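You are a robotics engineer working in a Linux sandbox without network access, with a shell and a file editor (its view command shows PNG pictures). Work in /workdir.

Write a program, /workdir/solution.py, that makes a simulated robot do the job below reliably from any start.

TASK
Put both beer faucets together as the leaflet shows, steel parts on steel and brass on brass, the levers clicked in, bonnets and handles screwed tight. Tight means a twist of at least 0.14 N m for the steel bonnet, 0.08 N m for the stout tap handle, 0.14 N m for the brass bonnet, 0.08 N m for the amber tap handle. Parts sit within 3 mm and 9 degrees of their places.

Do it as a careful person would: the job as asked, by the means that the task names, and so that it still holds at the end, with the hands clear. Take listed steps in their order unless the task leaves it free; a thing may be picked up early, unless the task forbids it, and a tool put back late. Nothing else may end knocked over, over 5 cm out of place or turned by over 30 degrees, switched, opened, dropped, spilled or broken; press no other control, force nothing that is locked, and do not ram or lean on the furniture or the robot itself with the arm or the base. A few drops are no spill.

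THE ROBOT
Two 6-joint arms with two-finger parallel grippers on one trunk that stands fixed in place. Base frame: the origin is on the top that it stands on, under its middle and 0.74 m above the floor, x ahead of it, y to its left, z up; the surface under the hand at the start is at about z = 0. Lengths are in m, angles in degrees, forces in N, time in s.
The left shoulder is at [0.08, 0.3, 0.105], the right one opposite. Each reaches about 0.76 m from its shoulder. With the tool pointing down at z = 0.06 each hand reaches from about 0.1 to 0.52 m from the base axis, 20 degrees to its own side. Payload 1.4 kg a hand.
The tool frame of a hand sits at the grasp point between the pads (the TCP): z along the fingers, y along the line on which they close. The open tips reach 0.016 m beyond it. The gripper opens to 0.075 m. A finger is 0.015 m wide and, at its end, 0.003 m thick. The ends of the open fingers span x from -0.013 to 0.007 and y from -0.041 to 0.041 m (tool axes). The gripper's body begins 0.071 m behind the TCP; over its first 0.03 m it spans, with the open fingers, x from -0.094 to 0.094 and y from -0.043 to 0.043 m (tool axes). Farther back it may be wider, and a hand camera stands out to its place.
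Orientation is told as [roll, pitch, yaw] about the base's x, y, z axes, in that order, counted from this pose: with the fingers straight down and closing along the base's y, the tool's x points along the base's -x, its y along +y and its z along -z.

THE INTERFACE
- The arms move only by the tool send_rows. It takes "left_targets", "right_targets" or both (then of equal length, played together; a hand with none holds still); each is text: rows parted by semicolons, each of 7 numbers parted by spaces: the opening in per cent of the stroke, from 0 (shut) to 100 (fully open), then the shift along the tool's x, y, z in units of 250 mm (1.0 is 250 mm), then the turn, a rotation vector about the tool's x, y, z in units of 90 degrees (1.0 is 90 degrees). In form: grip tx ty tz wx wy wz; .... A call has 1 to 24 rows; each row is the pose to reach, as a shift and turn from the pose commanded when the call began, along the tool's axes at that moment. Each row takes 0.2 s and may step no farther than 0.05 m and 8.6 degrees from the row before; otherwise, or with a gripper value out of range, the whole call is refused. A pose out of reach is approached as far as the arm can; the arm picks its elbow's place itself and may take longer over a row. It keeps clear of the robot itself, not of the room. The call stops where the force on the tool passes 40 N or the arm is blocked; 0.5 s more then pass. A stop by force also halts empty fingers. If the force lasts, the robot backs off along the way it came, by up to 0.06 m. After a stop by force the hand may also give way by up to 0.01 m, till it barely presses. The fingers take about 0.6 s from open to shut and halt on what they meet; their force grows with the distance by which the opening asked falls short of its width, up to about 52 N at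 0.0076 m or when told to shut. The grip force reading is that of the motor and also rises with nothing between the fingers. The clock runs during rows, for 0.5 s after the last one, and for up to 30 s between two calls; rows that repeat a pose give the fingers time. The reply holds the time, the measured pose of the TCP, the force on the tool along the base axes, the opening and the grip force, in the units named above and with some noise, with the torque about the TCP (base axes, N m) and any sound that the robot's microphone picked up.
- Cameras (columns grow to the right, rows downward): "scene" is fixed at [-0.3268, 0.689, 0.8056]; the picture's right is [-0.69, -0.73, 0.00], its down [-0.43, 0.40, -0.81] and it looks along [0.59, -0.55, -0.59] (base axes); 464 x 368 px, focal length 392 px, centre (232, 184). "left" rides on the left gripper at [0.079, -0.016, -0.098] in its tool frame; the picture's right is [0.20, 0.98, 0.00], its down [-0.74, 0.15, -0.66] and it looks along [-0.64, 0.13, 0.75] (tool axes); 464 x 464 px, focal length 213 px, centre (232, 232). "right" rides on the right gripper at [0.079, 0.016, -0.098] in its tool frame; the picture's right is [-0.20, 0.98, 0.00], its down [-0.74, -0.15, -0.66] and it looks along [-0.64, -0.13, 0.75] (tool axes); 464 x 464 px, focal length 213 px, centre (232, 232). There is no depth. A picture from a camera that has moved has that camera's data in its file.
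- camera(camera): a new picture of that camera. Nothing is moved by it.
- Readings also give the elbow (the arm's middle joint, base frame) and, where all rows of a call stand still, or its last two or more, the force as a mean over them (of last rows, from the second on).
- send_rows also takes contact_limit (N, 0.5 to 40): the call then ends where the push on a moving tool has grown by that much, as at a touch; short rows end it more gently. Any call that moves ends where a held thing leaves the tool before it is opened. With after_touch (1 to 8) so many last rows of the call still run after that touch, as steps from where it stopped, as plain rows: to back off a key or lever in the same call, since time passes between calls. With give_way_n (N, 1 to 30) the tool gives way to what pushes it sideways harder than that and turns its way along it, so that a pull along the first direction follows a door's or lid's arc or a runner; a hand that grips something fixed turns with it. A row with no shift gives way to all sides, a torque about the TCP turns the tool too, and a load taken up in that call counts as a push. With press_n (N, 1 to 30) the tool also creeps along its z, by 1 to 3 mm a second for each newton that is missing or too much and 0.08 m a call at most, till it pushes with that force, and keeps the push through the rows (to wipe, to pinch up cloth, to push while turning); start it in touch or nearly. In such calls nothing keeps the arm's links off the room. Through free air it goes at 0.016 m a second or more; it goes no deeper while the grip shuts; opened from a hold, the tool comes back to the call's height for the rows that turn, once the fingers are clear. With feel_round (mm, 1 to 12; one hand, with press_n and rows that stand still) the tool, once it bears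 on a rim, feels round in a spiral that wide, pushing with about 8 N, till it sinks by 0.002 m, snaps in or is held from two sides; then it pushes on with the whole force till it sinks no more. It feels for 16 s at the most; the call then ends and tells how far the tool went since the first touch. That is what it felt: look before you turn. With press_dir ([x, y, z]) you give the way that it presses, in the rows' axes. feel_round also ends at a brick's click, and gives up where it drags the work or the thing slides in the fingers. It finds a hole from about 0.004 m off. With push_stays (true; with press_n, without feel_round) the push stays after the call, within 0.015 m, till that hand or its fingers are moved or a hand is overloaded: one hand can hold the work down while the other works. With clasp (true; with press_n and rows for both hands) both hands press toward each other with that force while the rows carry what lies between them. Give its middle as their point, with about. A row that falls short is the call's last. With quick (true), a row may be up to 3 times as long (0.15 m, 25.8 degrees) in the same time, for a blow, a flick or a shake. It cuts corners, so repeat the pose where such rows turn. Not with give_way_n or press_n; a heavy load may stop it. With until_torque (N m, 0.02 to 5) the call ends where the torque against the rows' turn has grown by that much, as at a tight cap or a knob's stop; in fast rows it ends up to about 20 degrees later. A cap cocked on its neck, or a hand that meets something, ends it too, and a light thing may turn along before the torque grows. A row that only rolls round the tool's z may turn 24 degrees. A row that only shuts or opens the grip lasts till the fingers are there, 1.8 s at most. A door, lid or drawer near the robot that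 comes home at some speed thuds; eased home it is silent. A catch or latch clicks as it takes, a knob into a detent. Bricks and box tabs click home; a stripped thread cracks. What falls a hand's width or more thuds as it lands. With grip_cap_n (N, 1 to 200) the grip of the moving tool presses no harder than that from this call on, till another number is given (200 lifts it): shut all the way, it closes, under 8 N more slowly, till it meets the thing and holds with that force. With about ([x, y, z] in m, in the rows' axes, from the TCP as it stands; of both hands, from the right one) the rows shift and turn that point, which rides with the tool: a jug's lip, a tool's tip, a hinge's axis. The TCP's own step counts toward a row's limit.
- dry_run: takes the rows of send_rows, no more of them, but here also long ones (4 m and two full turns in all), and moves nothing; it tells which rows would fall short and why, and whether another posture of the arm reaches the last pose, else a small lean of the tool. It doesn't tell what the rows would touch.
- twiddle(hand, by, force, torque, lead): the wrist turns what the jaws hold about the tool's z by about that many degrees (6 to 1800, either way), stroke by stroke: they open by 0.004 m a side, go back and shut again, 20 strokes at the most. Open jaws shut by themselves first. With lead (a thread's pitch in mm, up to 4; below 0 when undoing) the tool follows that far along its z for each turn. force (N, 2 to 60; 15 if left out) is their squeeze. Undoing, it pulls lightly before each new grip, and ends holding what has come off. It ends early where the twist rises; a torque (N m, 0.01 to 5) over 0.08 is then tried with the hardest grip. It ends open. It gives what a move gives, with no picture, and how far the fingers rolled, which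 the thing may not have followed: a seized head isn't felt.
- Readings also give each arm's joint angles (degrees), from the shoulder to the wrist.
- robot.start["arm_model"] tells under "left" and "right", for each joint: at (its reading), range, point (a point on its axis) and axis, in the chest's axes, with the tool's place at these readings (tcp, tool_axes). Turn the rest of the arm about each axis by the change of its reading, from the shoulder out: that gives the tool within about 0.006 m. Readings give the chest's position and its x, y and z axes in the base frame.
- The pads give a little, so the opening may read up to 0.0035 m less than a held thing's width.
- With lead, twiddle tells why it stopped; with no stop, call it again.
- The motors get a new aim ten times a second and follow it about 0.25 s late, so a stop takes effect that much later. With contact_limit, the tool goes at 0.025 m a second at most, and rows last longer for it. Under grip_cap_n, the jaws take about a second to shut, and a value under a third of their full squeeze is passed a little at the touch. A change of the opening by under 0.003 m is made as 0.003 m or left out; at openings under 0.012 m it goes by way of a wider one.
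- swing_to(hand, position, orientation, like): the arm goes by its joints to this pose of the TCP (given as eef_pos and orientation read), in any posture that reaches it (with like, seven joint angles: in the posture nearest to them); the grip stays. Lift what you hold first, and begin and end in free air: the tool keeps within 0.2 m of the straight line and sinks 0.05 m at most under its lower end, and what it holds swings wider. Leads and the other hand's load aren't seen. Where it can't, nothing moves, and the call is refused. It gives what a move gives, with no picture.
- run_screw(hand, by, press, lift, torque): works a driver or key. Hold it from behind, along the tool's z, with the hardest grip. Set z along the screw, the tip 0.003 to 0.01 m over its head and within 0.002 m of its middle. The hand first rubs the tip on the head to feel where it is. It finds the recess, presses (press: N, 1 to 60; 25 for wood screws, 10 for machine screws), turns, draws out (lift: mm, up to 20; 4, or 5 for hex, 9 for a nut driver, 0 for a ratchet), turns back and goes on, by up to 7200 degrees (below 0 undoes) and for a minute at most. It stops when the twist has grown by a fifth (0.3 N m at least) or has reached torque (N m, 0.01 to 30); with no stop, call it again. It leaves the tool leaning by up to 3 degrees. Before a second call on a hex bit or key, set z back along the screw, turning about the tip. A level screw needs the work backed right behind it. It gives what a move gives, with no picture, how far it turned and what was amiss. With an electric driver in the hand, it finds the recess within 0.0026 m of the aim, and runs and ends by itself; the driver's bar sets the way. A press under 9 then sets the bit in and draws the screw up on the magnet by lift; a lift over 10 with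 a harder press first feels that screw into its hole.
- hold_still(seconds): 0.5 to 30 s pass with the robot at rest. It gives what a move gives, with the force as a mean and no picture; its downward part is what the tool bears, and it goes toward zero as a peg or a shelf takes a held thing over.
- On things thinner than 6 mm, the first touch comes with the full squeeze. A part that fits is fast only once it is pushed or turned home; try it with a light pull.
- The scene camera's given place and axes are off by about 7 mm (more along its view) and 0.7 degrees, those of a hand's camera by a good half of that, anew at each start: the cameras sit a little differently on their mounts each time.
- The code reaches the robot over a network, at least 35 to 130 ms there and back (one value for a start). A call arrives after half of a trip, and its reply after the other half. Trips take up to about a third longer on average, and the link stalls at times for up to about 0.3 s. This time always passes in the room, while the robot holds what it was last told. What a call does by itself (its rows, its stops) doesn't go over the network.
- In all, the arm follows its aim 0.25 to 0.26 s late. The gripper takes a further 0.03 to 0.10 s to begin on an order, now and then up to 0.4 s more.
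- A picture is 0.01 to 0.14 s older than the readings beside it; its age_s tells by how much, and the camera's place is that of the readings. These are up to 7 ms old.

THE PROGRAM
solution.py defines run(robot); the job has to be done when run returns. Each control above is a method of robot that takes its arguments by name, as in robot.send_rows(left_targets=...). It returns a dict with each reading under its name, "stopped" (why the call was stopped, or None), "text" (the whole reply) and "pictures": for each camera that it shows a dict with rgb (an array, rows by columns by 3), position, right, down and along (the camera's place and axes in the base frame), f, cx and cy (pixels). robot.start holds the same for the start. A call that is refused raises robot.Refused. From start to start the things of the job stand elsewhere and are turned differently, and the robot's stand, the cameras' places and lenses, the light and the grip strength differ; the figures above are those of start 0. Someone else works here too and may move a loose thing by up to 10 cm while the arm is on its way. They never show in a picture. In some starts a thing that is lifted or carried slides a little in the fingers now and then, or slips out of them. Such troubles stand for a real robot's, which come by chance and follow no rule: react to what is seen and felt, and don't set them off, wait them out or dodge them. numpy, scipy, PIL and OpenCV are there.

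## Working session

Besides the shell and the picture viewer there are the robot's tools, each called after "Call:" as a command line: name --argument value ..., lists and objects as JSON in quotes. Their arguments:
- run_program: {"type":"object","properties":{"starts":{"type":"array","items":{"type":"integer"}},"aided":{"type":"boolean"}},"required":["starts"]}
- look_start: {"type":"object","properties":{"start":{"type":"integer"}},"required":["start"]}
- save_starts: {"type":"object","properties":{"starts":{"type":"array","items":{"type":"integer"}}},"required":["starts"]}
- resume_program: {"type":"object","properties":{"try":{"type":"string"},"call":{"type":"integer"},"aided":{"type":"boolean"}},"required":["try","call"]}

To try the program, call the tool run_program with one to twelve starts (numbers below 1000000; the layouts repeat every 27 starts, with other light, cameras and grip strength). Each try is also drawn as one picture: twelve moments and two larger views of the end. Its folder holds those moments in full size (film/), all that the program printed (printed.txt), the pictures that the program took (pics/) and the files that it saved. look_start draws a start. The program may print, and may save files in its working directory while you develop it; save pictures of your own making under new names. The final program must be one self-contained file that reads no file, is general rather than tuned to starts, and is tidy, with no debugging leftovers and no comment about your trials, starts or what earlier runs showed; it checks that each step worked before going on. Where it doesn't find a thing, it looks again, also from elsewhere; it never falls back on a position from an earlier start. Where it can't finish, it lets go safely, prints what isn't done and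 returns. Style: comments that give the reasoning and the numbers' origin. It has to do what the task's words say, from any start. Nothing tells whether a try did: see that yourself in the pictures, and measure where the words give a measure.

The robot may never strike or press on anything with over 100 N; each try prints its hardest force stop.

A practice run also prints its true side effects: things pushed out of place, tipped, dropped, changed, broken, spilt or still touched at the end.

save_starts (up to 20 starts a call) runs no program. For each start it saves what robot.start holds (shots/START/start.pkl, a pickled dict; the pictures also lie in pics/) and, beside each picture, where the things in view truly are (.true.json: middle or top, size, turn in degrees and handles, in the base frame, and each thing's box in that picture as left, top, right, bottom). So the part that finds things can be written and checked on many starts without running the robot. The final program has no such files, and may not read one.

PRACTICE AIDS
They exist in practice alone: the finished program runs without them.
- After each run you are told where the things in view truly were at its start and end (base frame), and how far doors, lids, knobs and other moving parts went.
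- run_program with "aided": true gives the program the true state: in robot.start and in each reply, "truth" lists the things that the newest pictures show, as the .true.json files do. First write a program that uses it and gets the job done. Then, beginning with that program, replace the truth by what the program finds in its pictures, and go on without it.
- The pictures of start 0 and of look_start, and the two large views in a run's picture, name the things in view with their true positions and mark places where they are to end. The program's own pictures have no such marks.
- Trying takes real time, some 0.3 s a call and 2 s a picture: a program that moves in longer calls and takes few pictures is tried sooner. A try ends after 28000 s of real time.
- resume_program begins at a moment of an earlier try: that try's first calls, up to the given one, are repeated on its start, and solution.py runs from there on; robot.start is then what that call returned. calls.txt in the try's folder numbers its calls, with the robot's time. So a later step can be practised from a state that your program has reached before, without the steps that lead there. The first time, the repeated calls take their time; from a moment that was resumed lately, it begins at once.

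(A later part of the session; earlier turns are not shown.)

View /workdir/tmp/m.png

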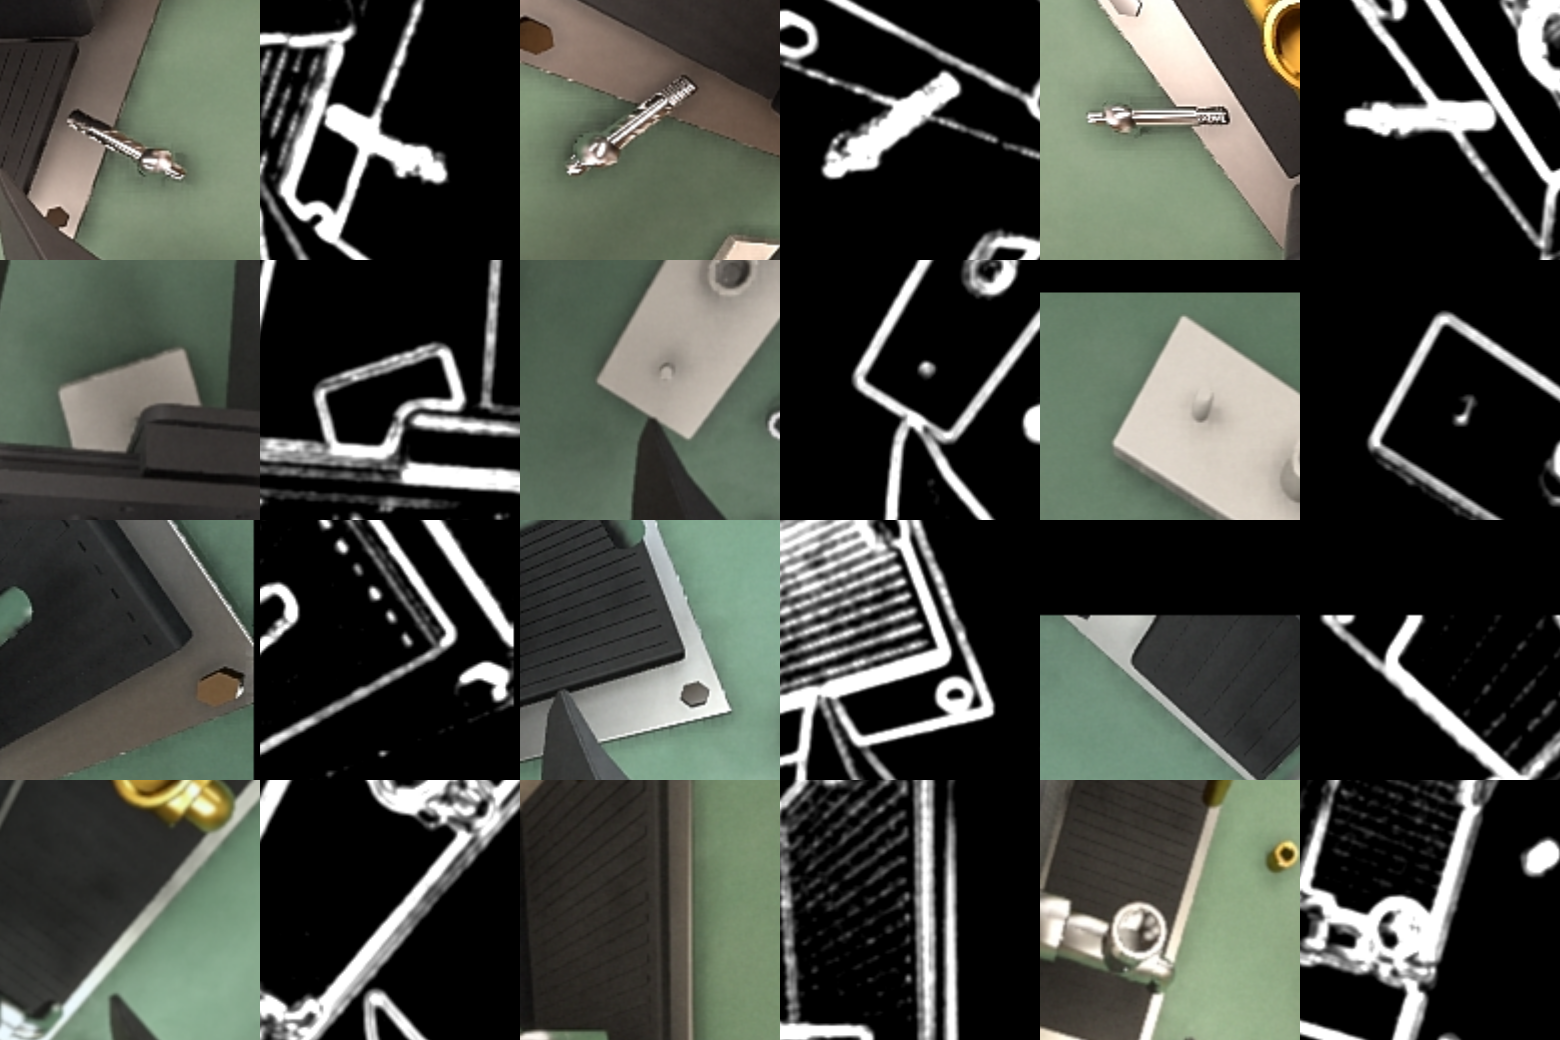

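```bash
cd /workdir; ls; ls src dev ck | head -120; wc -l src/*
```

```text
__pycache__
ck
dev
pics
runs
shots
solution.py
src
start0
tmp
ck:
bonnet4_1.pkl
collar_1.pkl
down_0.pkl
handle_0.pkl
nocollar_0.pkl
sc_0.pkl
sc_1.pkl
sc_10.pkl
sc_11.pkl
sc_12.pkl
sc_13.pkl
sc_2.pkl
sc_3.pkl
sc_5.pkl
sc_6.pkl
sc_8.pkl
sc_9.pkl
sur_0.pkl
sur_1.pkl
sur_10.pkl
sur_11.pkl
sur_12.pkl
sur_13.pkl
sur_2.pkl
sur_3.pkl
sur_5.pkl
sur_6.pkl
sur_8.pkl
sur_9.pkl

dev:
an1.py
an10.py
an11.py
an12.py
an2.py
an3.py
an4.py
an5.py
an6.py
an7.py
an8.py
an9.py
base0.py
crop.py
dry.py
dry2.py
errfit.py
g1.py
gfit.py
h.py
kba.py
kba2.py
kin.py
kp.py
lib.py
mk.sh
mm.py
mont.py
ortho.py
plot.py
r1.py
reach.py
res.sh
sba.py
sfit.py
sfit2.py
sfm.py
shp.py
shp2.py
st.py
sub.py
t1.py
t2.py
t3.py
t4.py
t_cal.py
t_sur.py
why.py
x0.py
x1.py
x2.py
x3.py
x4.py

src:
a_kin.py
b_edges.py
c_models.py
c_shapes.py
d_arm.py
e_calib.py
f_find.py
g_scene.py
h_plan.py
i_hands.py
j_job.py
k_run.py
   151 src/a_kin.py
   184 src/b_edges.py
   207 src/c_models.py
    97 src/c_shapes.py
   401 src/d_arm.py
   158 src/e_calib.py
   323 src/f_find.py
   207 src/g_scene.py
   215 src/h_plan.py
   210 src/i_hands.py
   366 src/j_job.py
    21 src/k_run.py
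  2540 total
```

```bash
cd /workdir; cat src/a_kin.py src/b_edges.py src/c_models.py src/c_shapes.py
```

```text
import copy
import re

import cv2
import numpy as np
from scipy.optimize import least_squares
from scipy.spatial.transform import Rotation

MM, DEG = 1e-3, np.pi / 180
UP = np.array([0.0, 0.0, 1.0])


# ======================================================================================
# Geometry
# ======================================================================================

def unit(v):
    return v / np.linalg.norm(v, axis=-1, keepdims=True)


def turn(axis, angle):
    """Rotation matrices about the x (0), y (1) or z (2) axis; angle may be an array."""
    cos, sin = np.cos(angle), np.sin(angle)
    i, j = (axis + 1) % 3, (axis + 2) % 3
    m = np.zeros(np.shape(angle) + (3, 3))
    m[..., axis, axis] = 1
    m[..., i, i] = m[..., j, j] = cos
    m[..., j, i], m[..., i, j] = sin, -sin
    return m


def from_rotvec(v):
    return Rotation.from_rotvec(v).as_matrix()


def to_rotvec(m):
    return Rotation.from_matrix(m).as_rotvec()


def heading(angle):
    """Level unit vectors at these angles from the base's x."""
    return np.stack([np.cos(angle), np.sin(angle), np.zeros(np.shape(angle))], -1)


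def azimuth(v):
    return np.arctan2(v[..., 1], v[..., 0])


def wrap(angle):
    return (angle + np.pi) % (2 * np.pi) - np.pi


def level_distance(a, b):
    return np.linalg.norm((np.asarray(a) - b)[..., :2], axis=-1)


FINGERS_DOWN = np.diag([-1.0, 1.0, -1.0])


def tool_axes(facing, lean, bank=0.0):
    """Tool axes with the fingers leaning from straight down toward the azimuth `facing`.

    The hand camera trails behind; the jaws close along a level line unless banked.
    """
    return turn(2, facing) @ turn(0, bank) @ turn(1, -np.asarray(lean)) @ FINGERS_DOWN


# ======================================================================================
# Arm kinematics. Lengths and ranges are those of robot.start["arm_model"]; `side` is +1
# for the left arm and -1 for its mirror image, the right one.
# ======================================================================================

UPPER_ARM, FOREARM, ELBOW_BEND, WRIST = 0.264, 0.2522, 13.76 * DEG, 0.074
TCP_FROM_WRIST = np.array([0.044, 0.0, 0.1662])
JOINT_MIN = np.array([-148, -88, 2, -88, 2, -118]) * DEG
JOINT_MAX = np.array([173, 118, 175, 88, 178, 118]) * DEG


def arm_foot(side):
    return np.array([0.06, 0.3 * side, 0.105])


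def chain(side, q):
    """Joint places (shoulder, elbow, wrist pitch, wrist yaw), TCP and tool axes for q."""
    yaw = turn(2, -side * q[..., 0])
    shoulder = arm_foot(side) + 0.02 * yaw[..., 0]
    elbow = shoulder + UPPER_ARM * (yaw @ turn(1, q[..., 1]))[..., 2]
    pitch = elbow + FOREARM * (yaw @ turn(1, q[..., 1] + q[..., 2] - ELBOW_BEND))[..., 2]
    link = yaw @ turn(1, q[..., 1] + q[..., 2] + q[..., 3])
    wrist = pitch + WRIST * link[..., 2]
    axes = link @ turn(0, -side * (q[..., 4] - np.pi / 2)) @ turn(2, -side * q[..., 5])
    return (shoulder, elbow, pitch, wrist), wrist + axes @ TCP_FROM_WRIST, axes


def forward(side, q):
    return chain(side, np.asarray(q))[1:]


def inverse(side, tcp, axes):
    """Joint angles for tool poses (elbow up); NaN where the arm is too short."""
    wrist = tcp - axes @ TCP_FROM_WRIST - arm_foot(side)
    yaw = azimuth(wrist)
    local = turn(2, -yaw) @ axes
    sway = np.arcsin(np.clip(-local[..., 1, 2], -1, 1))
    pitch = np.arctan2(local[..., 0, 2], local[..., 2, 2]) % (2 * np.pi)
    rest = turn(0, -sway) @ turn(1, -pitch) @ local
    roll = np.arctan2(rest[..., 1, 0], rest[..., 0, 0])
    out = np.hypot(wrist[..., 0], wrist[..., 1]) - 0.02 - WRIST * np.sin(pitch)
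    up = wrist[..., 2] - WRIST * np.cos(pitch)
    cos = (out**2 + up**2 - UPPER_ARM**2 - FOREARM**2) / (2 * UPPER_ARM * FOREARM)
    bend = np.arccos(np.where(abs(cos) <= 1, cos, np.nan))
    shoulder = np.arctan2(out, up) - np.arctan2(FOREARM * np.sin(bend),
                                                UPPER_ARM + FOREARM * np.cos(bend))
    elbow = bend + ELBOW_BEND
    return np.stack([-side * yaw, shoulder, elbow, pitch - shoulder - elbow,
                     np.pi / 2 - side * sway, -side * roll], -1)


def joint_room(q):
    """How far the nearest joint is from its end; negative where q can't be reached."""
    return np.nan_to_num(np.minimum(q - JOINT_MIN, JOINT_MAX - q).min(-1), nan=-1.0)


# The links give under their own weight beyond the motors' encoders. Link masses (kg) are
# rough; the give per N m of each joint is scaled to them by camera measurement.
LINK_MASS = (1.4, 1.0, 0.45, 0.9)
JOINT_GIVE = np.array([0.0, 0.045, 0.11, 0.48, 1.0, 0.0]) * DEG


def sag(side, q):
    """Angles by which gravity turns the links beyond their motors."""
    joints, _, axes = chain(side, q)
    yaw = turn(2, -side * q[..., 0])
    sway_axis = -side * (yaw @ turn(1, q[..., 1] + q[..., 2] + q[..., 3]))[..., 0]
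    masses = [(a + b) / 2 for a, b in zip(joints, joints[1:])] + [joints[3] + 0.06 * axes[..., 2]]
    torque = np.zeros(q.shape)
    for j, axis in enumerate([yaw[..., 1]] * 3 + [sway_axis]):
        moment = sum(kg * (at - joints[j]) for kg, at in zip(LINK_MASS[j:], masses[j:]))
        torque[..., j + 1] = 9.81 * (moment[..., 0] * axis[..., 1] - moment[..., 1] * axis[..., 0])
    return JOINT_GIVE * torque


def camera_mount(side, error=np.zeros(6)):
    """A hand camera's place and axes (right, down, along) in the tool frame.

    `error` is its shift and turn from the nominal mount that the interface states.
    """
    along = unit(np.array([-0.643, 0.1332 * side, 0.7541]))
    right = unit(np.array([along[1], -along[0], 0.0]))
    axes = np.stack([right, np.cross(along, right), along], 1)
    return np.array([0.0786, -0.0163 * side, -0.098]) + error[:3], from_rotvec(error[3:]) @ axes


# ======================================================================================
# Pictures and edge fitting
# ======================================================================================

class View:
    """A picture, with the place and axes (right, down, along) of its camera."""

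    def __init__(self, picture):
        self.rgb = np.asarray(picture["rgb"], np.float32)
        self.f = picture["f"]
        # cx and cy count from the picture's corner, array indices from a pixel's middle.
        self.centre = np.array([picture["cx"], picture["cy"]]) - 0.5
        self.place = np.array(picture["position"], float)
        told = np.stack([picture["right"], picture["down"], picture["along"]], 1)
        self.axes = Rotation.from_matrix(told).as_matrix()
        self.blocked = np.zeros(self.rgb.shape[:2], np.uint8)

    def showing(self, image):
        """The same view with another picture in it."""
        other = copy.copy(self)
        other.rgb = image
        return other

    def pixels(self, points, pose=None):
        place, axes = pose or (self.place, self.axes)
        local = (points - place) @ axes
        return self.centre + self.f * local[..., :2] / np.maximum(local[..., 2:], 1e-4)

    def rays(self, pixels):
        flat = (np.asarray(pixels, float) - self.centre) / self.f
        return unit(np.concatenate([flat, np.ones(flat.shape[:-1] + (1,))], -1) @ self.axes.T)

    def on_level(self, pixels, z):
        rays = self.rays(pixels)
        return self.place + rays * (z - self.place[2]) / np.minimum(rays[..., 2:], -1e-3)

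    def silhouette(self, bodies):
        """A mask of the pixels covered by convex bodies, each given by its corners."""
        mask = np.zeros(self.rgb.shape[:2], np.uint8)
        for points in bodies:
            depth = (points - self.place) @ self.axes[:, 2] - 0.01
            front, back = depth > 0, depth <= 0
            if front.any():
                share = (depth[front, None] / (depth[front, None] - depth[back]))[..., None]
                cut = points[front, None] + share * (points[back] - points[front, None])
                pixels = self.pixels(np.r_[points[front], cut.reshape(-1, 3)])
                cv2.fillConvexPoly(mask, cv2.convexHull((4 * pixels).astype(np.int32)), 1, shift=2)
        return mask

    def shows(self, pixels, border=3):
        """Whether these pixels lie in the picture and off the camera's own gripper."""
        size = np.array(self.rgb.shape[1::-1])
        inside = ((pixels >= border) & (pixels <= size - 1 - border)).all(-1)
        index = np.clip(np.nan_to_num(pixels), 0, size - 1).round().astype(int)
        return inside & (self.blocked[index[..., 1], index[..., 0]] == 0)


def sample(image, pixels):
    """Interpolated values of an image at an array of pixels."""
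    flat = np.clip(pixels.reshape(-1, 2), -9, 9999).astype(np.float32)
    width = 4096  # cv2.remap takes only maps with sides under 32767
    grid = np.resize(flat, (len(flat) // width + 1, np.clip(len(flat), 1, width), 2))
    values = cv2.remap(image, grid, None, cv2.INTER_LINEAR, borderMode=cv2.BORDER_REPLICATE)
    return values.reshape((-1,) + image.shape[2:])[:len(flat)].reshape(
        pixels.shape[:-1] + image.shape[2:])


GLARE = 0.34  # px by which blur shifts an edge to its darker side, as the pictures' gamma has it


def find_edges(image, pixels, normals, reach, polarity):
    """Offset (px) and height of the best colour step along each normal within `reach`.

    Polarity +1 asks for a step to brighter along the normal, -1 to darker, 0 for either.
    """
    steps = np.arange(-reach - 1.25, reach + 1.3, 0.5)
    tangents = normals[:, ::-1] * [1, -1]
    line = pixels[:, None] + steps[:, None] * normals[:, None]
    profile = sum(sample(image, line + k * tangents[:, None]) for k in (-1, 0, 1)) / 3
    rise = np.atleast_3d(profile[:, 3:] - profile[:, :-3])
    offsets = (steps[3:] + steps[:-3]) / 2
    height = np.linalg.norm(rise, axis=-1)
    height *= polarity[:, None] * rise.sum(-1) >= 0
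    peak = (height[:, 1:-1] >= height[:, :-2]) & (height[:, 1:-1] >= height[:, 2:])
    # A step of 60 levels is a sure edge: beyond that only nearness counts.
    merit = peak * np.tanh(height[:, 1:-1] / 60) * np.exp(-(offsets[1:-1] / reach)**2)
    best = merit.argmax(1)
    rows = np.arange(len(pixels))
    low, top, high = (height[rows, best + k] for k in range(3))
    between = np.clip(0.5 * (low - high) / np.minimum(low - 2 * top + high, -1e-6), -0.5, 0.5)
    offset = offsets[best + 1] + 0.5 * between
    if image.ndim == 3:
        offset += GLARE * rise[rows, best + 1].sum(-1) / np.maximum(np.sqrt(3) * top, 1e-6)
    return offset, top * peak[rows, best]


class Edges:
    """Points on a model's edges, with the edges' directions and the way out of the body."""

    def __init__(self, points, tangents, outward, polarity=0):
        self.points = np.asarray(points, float)
        self.tangents = np.broadcast_to(tangents, self.points.shape)
        self.outward = np.broadcast_to(outward, self.points.shape)
        self.polarity = np.broadcast_to(polarity, len(self.points))

    def __getitem__(self, keep):
        return Edges(self.points[keep], self.tangents[keep], self.outward[keep],
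                     self.polarity[keep])

    @staticmethod
    def join(parts):
        return Edges(*(np.concatenate([getattr(part, name) for part in parts])
                       for name in ("points", "tangents", "outward", "polarity")))

    @staticmethod
    def line(a, b, outward, polarity=0, spacing=4 * MM):
        a, b = np.asarray(a, float), np.asarray(b, float)
        count = max(1, round(np.linalg.norm(b - a) / spacing))
        share = (np.arange(count)[:, None] + 0.5) / count
        return Edges(a + share * (b - a), unit(b - a), outward, polarity)

    def moved(self, place, axes):
        return Edges(self.points @ axes.T + place, self.tangents @ axes.T,
                     self.outward @ axes.T, self.polarity)

    def in_picture(self, view, pose=None):
        """Pixels of the points, and the edges' outward normals in the picture."""
        pixels = view.pixels(self.points, pose)
        along = unit(view.pixels(self.points + 1e-4 * self.tangents, pose) - pixels + 1e-12)
        normals = along[:, ::-1] * [1, -1]
        out = view.pixels(self.points + 1e-4 * self.outward, pose) - pixels
        return pixels, normals * np.where((normals * out).sum(1) < 0, -1, 1)[:, None]


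class Fit:
    """Result of fit_edges: parameters, what the pictures tell of them, and how well it fits."""

    def __init__(self, x, information, share, count):
        self.x, self.information, self.share, self.count = x, information, share, count


EDGE_NOISE = 0.6  # px; twice the scatter of single points, as neighbours err alike
EDGE_FLOOR = 14.0  # colour levels; steps below that drown in the cameras' grain


def fit_edges(model, spread, reaches, start=None):
    """Fits parameters so that a model's edges lie on those in one or more pictures.

    model(x) gives a list of (view, camera pose or None, Edges, function of x that gives the
    pixels of those same edge points). Parameters have zero mean and the given spread.
    """
    spread = np.asarray(spread, float)
    x = np.zeros(len(spread)) if start is None else np.array(start, float)
    information, share, count = np.zeros((len(x), len(x))), 0.0, 0
    for reach in reaches:
        slopes, gaps, heights = [], [], []
        for view, pose, edges, pixels_at in model(x):
            pixels, normals = edges.in_picture(view, pose)
            seen = view.shows(pixels)
            if seen.sum() < 3:
                continue
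            pixels, normals = pixels[seen], normals[seen]
            gap, height = find_edges(view.rgb, pixels, normals, reach, edges.polarity[seen])
            height *= view.shows(pixels + gap[:, None] * normals)
            slopes.append(np.stack([((pixels_at(x + 1e-6 * e)[seen] - pixels) * normals).sum(1)
                                    for e in np.eye(len(x))], 1) / 1e-6)
            gaps.append(gap)
            heights.append(height)
        if not gaps:
            break
        slope, gap, height = np.concatenate(slopes), np.concatenate(gaps), np.concatenate(heights)
        trust = np.clip(height / EDGE_FLOOR - 0.5, 0, 1) / EDGE_NOISE**2
        step = np.zeros(len(x))
        for scale in np.geomspace(reach, max(0.7, reach / 5), 5):
            weight = trust / (1 + ((gap - slope @ step) / scale)**2)**2
            information = slope.T @ (slope * weight[:, None])
            step = np.linalg.solve(information + np.diag(spread**-2),
                                   slope.T @ (weight * gap) - x * spread**-2)
        x = x + step
        good = (abs(gap - slope @ step) < 0.8) & (height > EDGE_FLOOR)
        share, count = good.mean(), good.sum()
    return Fit(x, information, share, count)


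def corners(low, high):
    return np.array([[x, y, z] for x in (low[0], high[0]) for y in (low[1], high[1])
                     for z in (low[2], high[2])])


def ray_hits_box(eye, points, low, high):
    """Whether the box lies between the eye and each point."""
    way = points - eye
    way = np.where(abs(way) < 1e-9, 1e-9, way)
    a, b = (np.asarray(low) - eye) / way, (np.asarray(high) - eye) / way
< truncated lines 348-354 >
...e, triangulated from pictures at several openings.
# ======================================================================================

FINGER_BACK = [((5.67, 3.25, 12.08), (5.64, 6.89, -8.13), (0, 1, 0), 8),
               ((5.82, 8.43, -14.56), (5.91, 22.1, -47.37), (0, 1, 0), 14),
               ((5.57, 0.6, 14.7), (5.57, 1.8, 14.7), (0, 0, 1), 1)]
FINGER_PAD = [((-9.0, -0.2, 10.57), (-34.54, 1.15, -17.33), (-1, -1, 0), 12),
              ((3.5, 0.15, 15.05), (-6.5, 0.06, 14.44), (0, -1, 1), 3)]
FINGER_PIECES = [
    np.array([(x, y, z) for x, z, thick in [(6, 15, 3), (-7, 15, 3), (6, -11, 7.5), (-29, -11, 7.5)]
              for y in (-0.3, thick)]) * MM,
    np.array([(x, y, z) for x, z, thick in [(6, -11, 7.5), (-29, -11, 7.5), (7, -54, 26),
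                                            (8, -70, 26), (-60, -33, 10), (-94, -50, 14),
                                            (-94, -70, 26)] for y in (0.5, thick)]) * MM]
GRIPPER_BODY = corners((-0.094, -0.052, -0.16), (0.004, 0.052, -0.066))


def on_finger(points, finger, opening):
    return np.asarray(points) * [1, finger, 1] + [0, finger * opening / 2, 0]


def finger_edges(opening):
    """The outlines of open fingers, dark against whatever lies behind them."""
    parts = []
    for finger in (-1, 1):
        for a, b, outward, count in FINGER_BACK + FINGER_PAD:
            a, b = on_finger(np.array([a, b]) * MM, finger, opening)
            parts.append(Edges.line(a, b, np.array(outward) * [1, finger, 1], 1,
                                    np.linalg.norm(b - a) / count))
    return Edges.join(parts)


def gripper_mask(view, mount, opening, margin=3):
    mask = np.zeros(view.rgb.shape[:2], np.uint8)
    pieces = [on_finger(piece, finger, opening) for piece in FINGER_PIECES for finger in (-1, 1)]
    for piece in pieces + [GRIPPER_BODY]:
        outline = cv2.convexHull((16 * view.pixels(piece, mount)).astype(np.int32))
        cv2.fillConvexPoly(mask, outline, 1, shift=4)
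    return cv2.dilate(mask, cv2.getStructuringElement(cv2.MORPH_ELLIPSE, (2 * margin + 1,) * 2))


# ======================================================================================
# The faucet stand, in its own frame: origin under the middle of its plate, x from the
# spouts to the back, y toward the steel faucet. Measured from calibrated pictures.
# ======================================================================================

PLATE = np.array([(-97.2, -134.5, 0.0), (97.2, 134.5, 4.0)]) * MM
PLATE_NEAR_EDGE = 3.2 * MM  # its sides mirror the mat, so a near edge shows at this height
TRAY, TRAY_ROUND = np.array([(-87.8, -105.1, 4.2), (8.3, 105.1, 14.5)]) * MM, 2.3 * MM
TOWER, TOWER_ROUND = np.array([(12.9, -109.5, 4.2), (81.7, 109.5, 122.1)]) * MM, 4.9 * MM
LABEL_MIDDLE, LABEL_HALF = np.array([47.3, 60.0, 122.8]) * MM, np.array([10.0, 32.0]) * MM
NECK_RIM = np.array([-42.5, 60.0, 130.9]) * MM
FAUCET_BOXES = np.array([[(-84, -14, 78), (15, 14, 110)], [(-88, -9, 45), (-68, 9, 90)],
                         [(-4, -19, 74), (15, 19, 114)]]) * MM


def box_outline(eye, box, rounding, skip):
    """The outline of a dark box with rounded edges. `skip` names edges by their way out."""
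    low, high = box[0] + rounding, box[1] - rounding
    parts = []
    for along in np.eye(3)[high - low > 0.03]:
        for signs in ((-1, -1), (-1, 1), (1, -1), (1, 1)):
            out = np.insert(signs, along.argmax(), 0)
            corner = np.where(out > 0, high, low)
            to_eye = (eye - corner) * (1 - along)
            across = unit(np.cross(along, to_eye))
            normal = np.sign(across @ out) * across + rounding * to_eye / (to_eye @ to_eye)
            if (normal * out + along).min() > 0.05 and not skip(out):
                start = corner + rounding * normal
                parts.append(Edges.line(start + 6 * MM * along,
                                        start + (high - low - 6 * MM) * along, normal, 1, 7 * MM))
    return parts


def stand_edges(eye):
    """The edges of the stand that show clearly from a point in its frame."""
    # Where tray and tower meet, dark lies on dark and the edge is unsure.
    parts = box_outline(eye, TRAY, TRAY_ROUND, lambda out: out[0] > 0)
    parts += box_outline(eye, TOWER, TOWER_ROUND, lambda out: out[2] < 0)
    for across, along in (np.eye(3)[:2], np.eye(3)[1::-1]):
        for out in (-across, across):
            middle = out * PLATE[1]
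            middle[2] = PLATE_NEAR_EDGE if (eye - middle) @ out > 0 else PLATE[1, 2]
            reach = along * (PLATE[1] - 8 * MM)
            parts.append(Edges.line(middle - reach, middle + reach, out, 0, 7 * MM))
            for side in (-1, 1) if eye[2] > 0.15 else ():
                middle = LABEL_MIDDLE * [1, side, 1] + out * (LABEL_HALF @ across[:2])
                reach = along * (LABEL_HALF @ along[:2] - 2 * MM)
                parts.append(Edges.line(middle - reach, middle + reach, out, -1))
    edges = Edges.join(parts)
    hidden = ray_hits_box(eye, edges.points, TOWER[0] + 4 * MM, TOWER[1] - 4 * MM)
    neck = np.array([(-57, -15, 100), (-27, 15, 133)]) * MM
    for side in (-1, 1):
        for low, high in [*FAUCET_BOXES, neck] + np.array([0, side * NECK_RIM[1], 0]):
            hidden |= ray_hits_box(eye, edges.points, low, high)
    return edges[~hidden]


# ======================================================================================
# Obstacles
# ======================================================================================

class Solid:
    """A box (3 half sizes) or a cylinder about its z (radius, half length), maybe padded."""

    def __init__(self, middle, half, axes=np.eye(3), pad=0.0):
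        self.middle, self.half = np.asarray(middle, float), np.asarray(half, float)
        self.axes, self.pad = axes, pad

    @staticmethod
    def box(low, high):
        return Solid((np.asarray(low) + high) / 2, (np.asarray(high) - low) / 2)

    @staticmethod
    def rod(a, b, radius):
        a, b = np.asarray(a, float), np.asarray(b, float)
        return Solid((a + b) / 2, (radius, np.linalg.norm(b - a) / 2), axes_about(b - a))

    def moved(self, place, axes):
        return Solid(axes @ self.middle + place, self.half, axes @ self.axes, self.pad)

    def hull(self, margin=0.0):
        half = self.half + self.pad + margin
        if len(half) == 3:
            return corners(-half, half) @ self.axes.T + self.middle
        rim = half[0] * heading(np.arange(0, 360, 30) * DEG)
        return np.r_[rim - half[1] * UP, rim + half[1] * UP] @ self.axes.T + self.middle

    def distance(self, points):
        local = abs((points - self.middle) @ self.axes)
        if len(self.half) == 2:
            local = np.stack([np.hypot(local[..., 0], local[..., 1]), local[..., 2]], -1)
        beyond = local - self.half
        return (np.sqrt((np.maximum(beyond, 0)**2).sum(-1)) + np.minimum(beyond.max(-1), 0)
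                - self.pad)


def axes_about(direction):
    """Some right-handed axes whose z is the given direction."""
    z = unit(np.asarray(direction, float))
    x = unit(np.cross(UP if abs(z[2]) < 0.9 else [0.0, 1.0, 0.0], z))
    return np.stack([x, np.cross(z, x), z], 1)


def stand_solids():
    solids = [Solid.box(*PLATE), Solid.box(*TRAY), Solid.box(*TOWER)]
    for side in (-1, 1):
        solids += [Solid.box(*box) for box in FAUCET_BOXES + [0, side * NECK_RIM[1], 0]]
        rim = NECK_RIM * [1, side, 1]
        solids.append(Solid.rod(rim - 0.03 * UP, rim, 12 * MM))
    return solids


# The mast between the arms: its foot, its leaning pole and the room under its head.
MAST = [Solid.rod((0, 0, 0), (0, 0, 0.05), 0.051), Solid.rod((0, 0, 0), (0, 0, 0.09), 0.043),
        Solid.rod((0, 0, 0.07), (-0.2, 0, 0.55), 0.033), Solid.rod((0, 0, 0.07), (-0.1, 0, 0.65), 0.033)]


def foot_solids(middle):
    """An arm's plate, its base motor and the room that its shoulder sweeps."""
    return [Solid(middle, (0.037, 0.101, 0.003)), Solid.rod(middle, middle + 0.07 * UP, 0.039),
            Solid.rod(middle + 0.06 * UP, middle + 0.14 * UP, 0.06)]


def hand_balls(side, opening):
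    """Balls (x, y, z, radius in the tool frame) that cover the gripper and its camera."""
    finger = [(x, 1.5, 13.3, 1.7) for x in (4.3, 0.8, -2.7, -6)]
    finger += [(x, 2, 8, 2.2) for x in (3.8, -4, -10.5)] + [(x, 2.5, 1, 3) for x in (3, -6, -16)]
    finger += [(x, 3.5, -9, 4) for x in (2, -11, -24)] + [(x, 6, -22, 6.5) for x in (0, -18, -38)]
    finger += [(x, 9, -37, 10) for x in (-3, -28, -55)]
    finger += [(x, 13, -57, 14) for x in (-6, -32, -58, -82)]
    finger = np.array(finger) * MM
    balls = [np.c_[on_finger(finger[:, :3], sign, opening), finger[:, 3]] for sign in (-1, 1)]
    body = [(x, y, -84, 20) for x in (-10, -44, -78) for y in (-34, 0, 34)]
    body += [(-44, 0, z, 36) for z in (-115, -145)]
    body += [(87, -18 * side, -107, 24), (55, -12 * side, -128, 15), (20, -6 * side, -146, 15)]
    return np.concatenate(balls + [np.array(body) * MM])


def link_balls(side, q):
    """Places and radii of balls that cover the upper arm, the forearm and the wrist."""
    (shoulder, elbow, pitch, wrist), _, _ = chain(side, q)
    yaw = turn(2, -side * q[..., 0])
    forearm = (yaw @ turn(1, q[..., 1] + q[..., 2]))[..., 2]
    motor_side = -(yaw @ turn(1, q[..., 1] + q[..., 2] + q[..., 3]))[..., 0]
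    places = [shoulder + share * (elbow - shoulder) for share in (0.3, 0.5, 0.7, 1.0)]
    places += [pitch - back * forearm for back in (0.21, 0.15, 0.1, 0.05, 0.0)]
    places += [wrist, wrist + 0.057 * motor_side]
    return np.stack(places, -2), np.array([45, 45, 45, 60, 58, 42, 42, 42, 48, 50, 43]) * MM


# ======================================================================================
# The parts are all turned on a lathe. A shape is its profile: (height, radius) corners in
# mm from the end that goes down, measured from close pictures.
# ======================================================================================

class Shape:
    def __init__(self, profile, creases=()):
        self.profile = np.array(profile, float) * MM
        self.creases = np.array(creases, float).reshape(-1, 2) * MM  # circles on the top face
        self.length, self.radius = self.profile.max(0)

    def radius_at(self, height):
        return np.interp(height, *self.profile.T)

    def covers(self, points, margin=0.0):
        """Whether points in the shape's frame lie inside it."""
        return ((np.hypot(points[..., 0], points[..., 1]) < self.radius_at(points[..., 2]) + margin)
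                & (points[..., 2] > -margin) & (points[..., 2] < self.length + margin))

    def edges(self, eye, spacing):
        """The outline, and the creases in view, seen from a point in the shape's frame."""
        off_axis, toward = np.hypot(eye[0], eye[1]) + 1e-9, azimuth(eye)
        heights, radii = self.profile.T
        slopes = np.diff(radii) / np.diff(heights)
        # Each band between two corners faces the eye within this angle to either side.
        facing = np.arccos(np.clip((radii[1:] + slopes * (eye[2] - heights[1:])) / off_axis, -1, 1))
        facing = np.r_[np.pi * (eye[2] < 0), facing, np.pi * (eye[2] > self.length)]
        parts = []

        def arc(height, radius, low, high):
            count = round((high - low) * radius / spacing)
            angles = low + (high - low) * (np.arange(count) + 0.5) / max(count, 1)
            out = heading(toward + np.r_[angles, -angles])
            parts.append(Edges(radius * out + height * UP, np.cross(UP, out), out))

        for k, (height, radius) in enumerate(self.profile):
            if k in (0, len(slopes)) or slopes[k] < slopes[k - 1]:
                arc(height, radius, *sorted(facing[k:k + 2]))
            if k < len(slopes) and 0 < facing[k + 1] < np.pi:
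                for out in heading(toward + np.array([-1, 1]) * facing[k + 1]):
                    a, b = radii[k:k + 2, None] * out + heights[k:k + 2, None] * UP
                    if np.linalg.norm(b - a) > spacing / 2:
                        parts.append(Edges.line(a, b, out, 0, spacing))
        edges = Edges.join(parts)
        # Where the profile narrows again, the part hides some of its own outline.
        way = unit(eye - edges.points)[:, None] * np.arange(2, 30, 2)[:, None] * MM
        parts = [edges[~self.covers(edges.points[:, None] + way, -0.2 * MM).any(1)]]
        for height, radius in self.creases if eye[2] > self.length else ():
            arc(height, radius, 0, np.pi)
        return Edges.join(parts)

    def horizon(self, eye, up, spacing):
        """The outline that a mirroring part shows: its lower sides only mirror the mat."""
        if up[2] > 0.9:
            out = heading(np.linspace(0, 2 * np.pi, round(2 * np.pi * self.radius / spacing))[1:])
            return Edges((self.radius - 0.4 * MM) * out + (self.length - 0.4 * MM) * UP,
                         np.cross(UP, out), out)
        heights = np.linspace(0, self.length, round(self.length / spacing) + 2)
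        radii = self.radius_at(heights)
        around = heading(azimuth(up) + np.linspace(-np.pi, np.pi, 49))
        points = radii[:, None, None] * around + heights[:, None, None] * UP
        normals = unit(around - np.gradient(radii, heights)[:, None, None] * UP)
        to_eye = unit(eye - points)
        facing = (normals * to_eye).sum(-1)
        rise = 2 * facing * (normals @ up) - to_eye @ up  # of the mirrored ray
        rows, columns = np.nonzero((rise[:, 1:] * rise[:, :-1] < 0) & (facing[:, 1:] > 0.15))
        share = rise[rows, columns] / (rise[rows, columns] - rise[rows, columns + 1])
        step = points[rows, columns + 1] - points[rows, columns]
        meridian = np.cross(normals[rows, columns], unit(step))
        parts = [Edges(points[rows, columns] + share[:, None] * step, meridian,
                       unit(step) * np.sign(rise[rows, columns])[:, None])]
        for end, out in ((0, -UP), (-1, UP)):
            lit = (rise[end] > 0.3) & (facing[end] > 0.15) & (np.arange(49) % 3 == 0)
            parts.append(Edges(points[end, lit], np.cross(UP, around[lit]), out))
        return Edges.join(parts)


def ring(height, radius, chamfer, creases):
    return Shape([(0, radius - chamfer), (chamfer, radius), (height - chamfer, radius),
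                  (height, radius - chamfer)], creases)


def ball(middle, radius, first, last):
    return [(middle - radius * np.cos(angle), radius * np.sin(angle))
            for angle in np.linspace(first, last, 8) * DEG]


SEAT = ring(9.0, 8.3, 0.8, [(7.3, 4.4)])
CUP = ring(11.0, 8.3, 0.8, [(9.5, 5.1)])
COLLAR = ring(14.0, 8.5, 0.8, [(13.0, 5.1)])
BONNET = ring(17.0, 15.5, 1.2, [(17.0, 5.8)])
LEVER = Shape([(0, 2.85), (6.8, 3.4), *ball(13.8, 7.75, 38, 132), (20.1, 4.6), (47.5, 4.6),
               (48, 4.35), (60.2, 4.35), (60.8, 3.7)])
HANDLE = Shape([(0, 7.8), (15, 7.8), (15.5, 8.75), (55, 11.65), (75, 13.05), (88, 13.85),
                (94, 13.95), (98, 12.9), (101.5, 10.3), (104, 5.5)])
```

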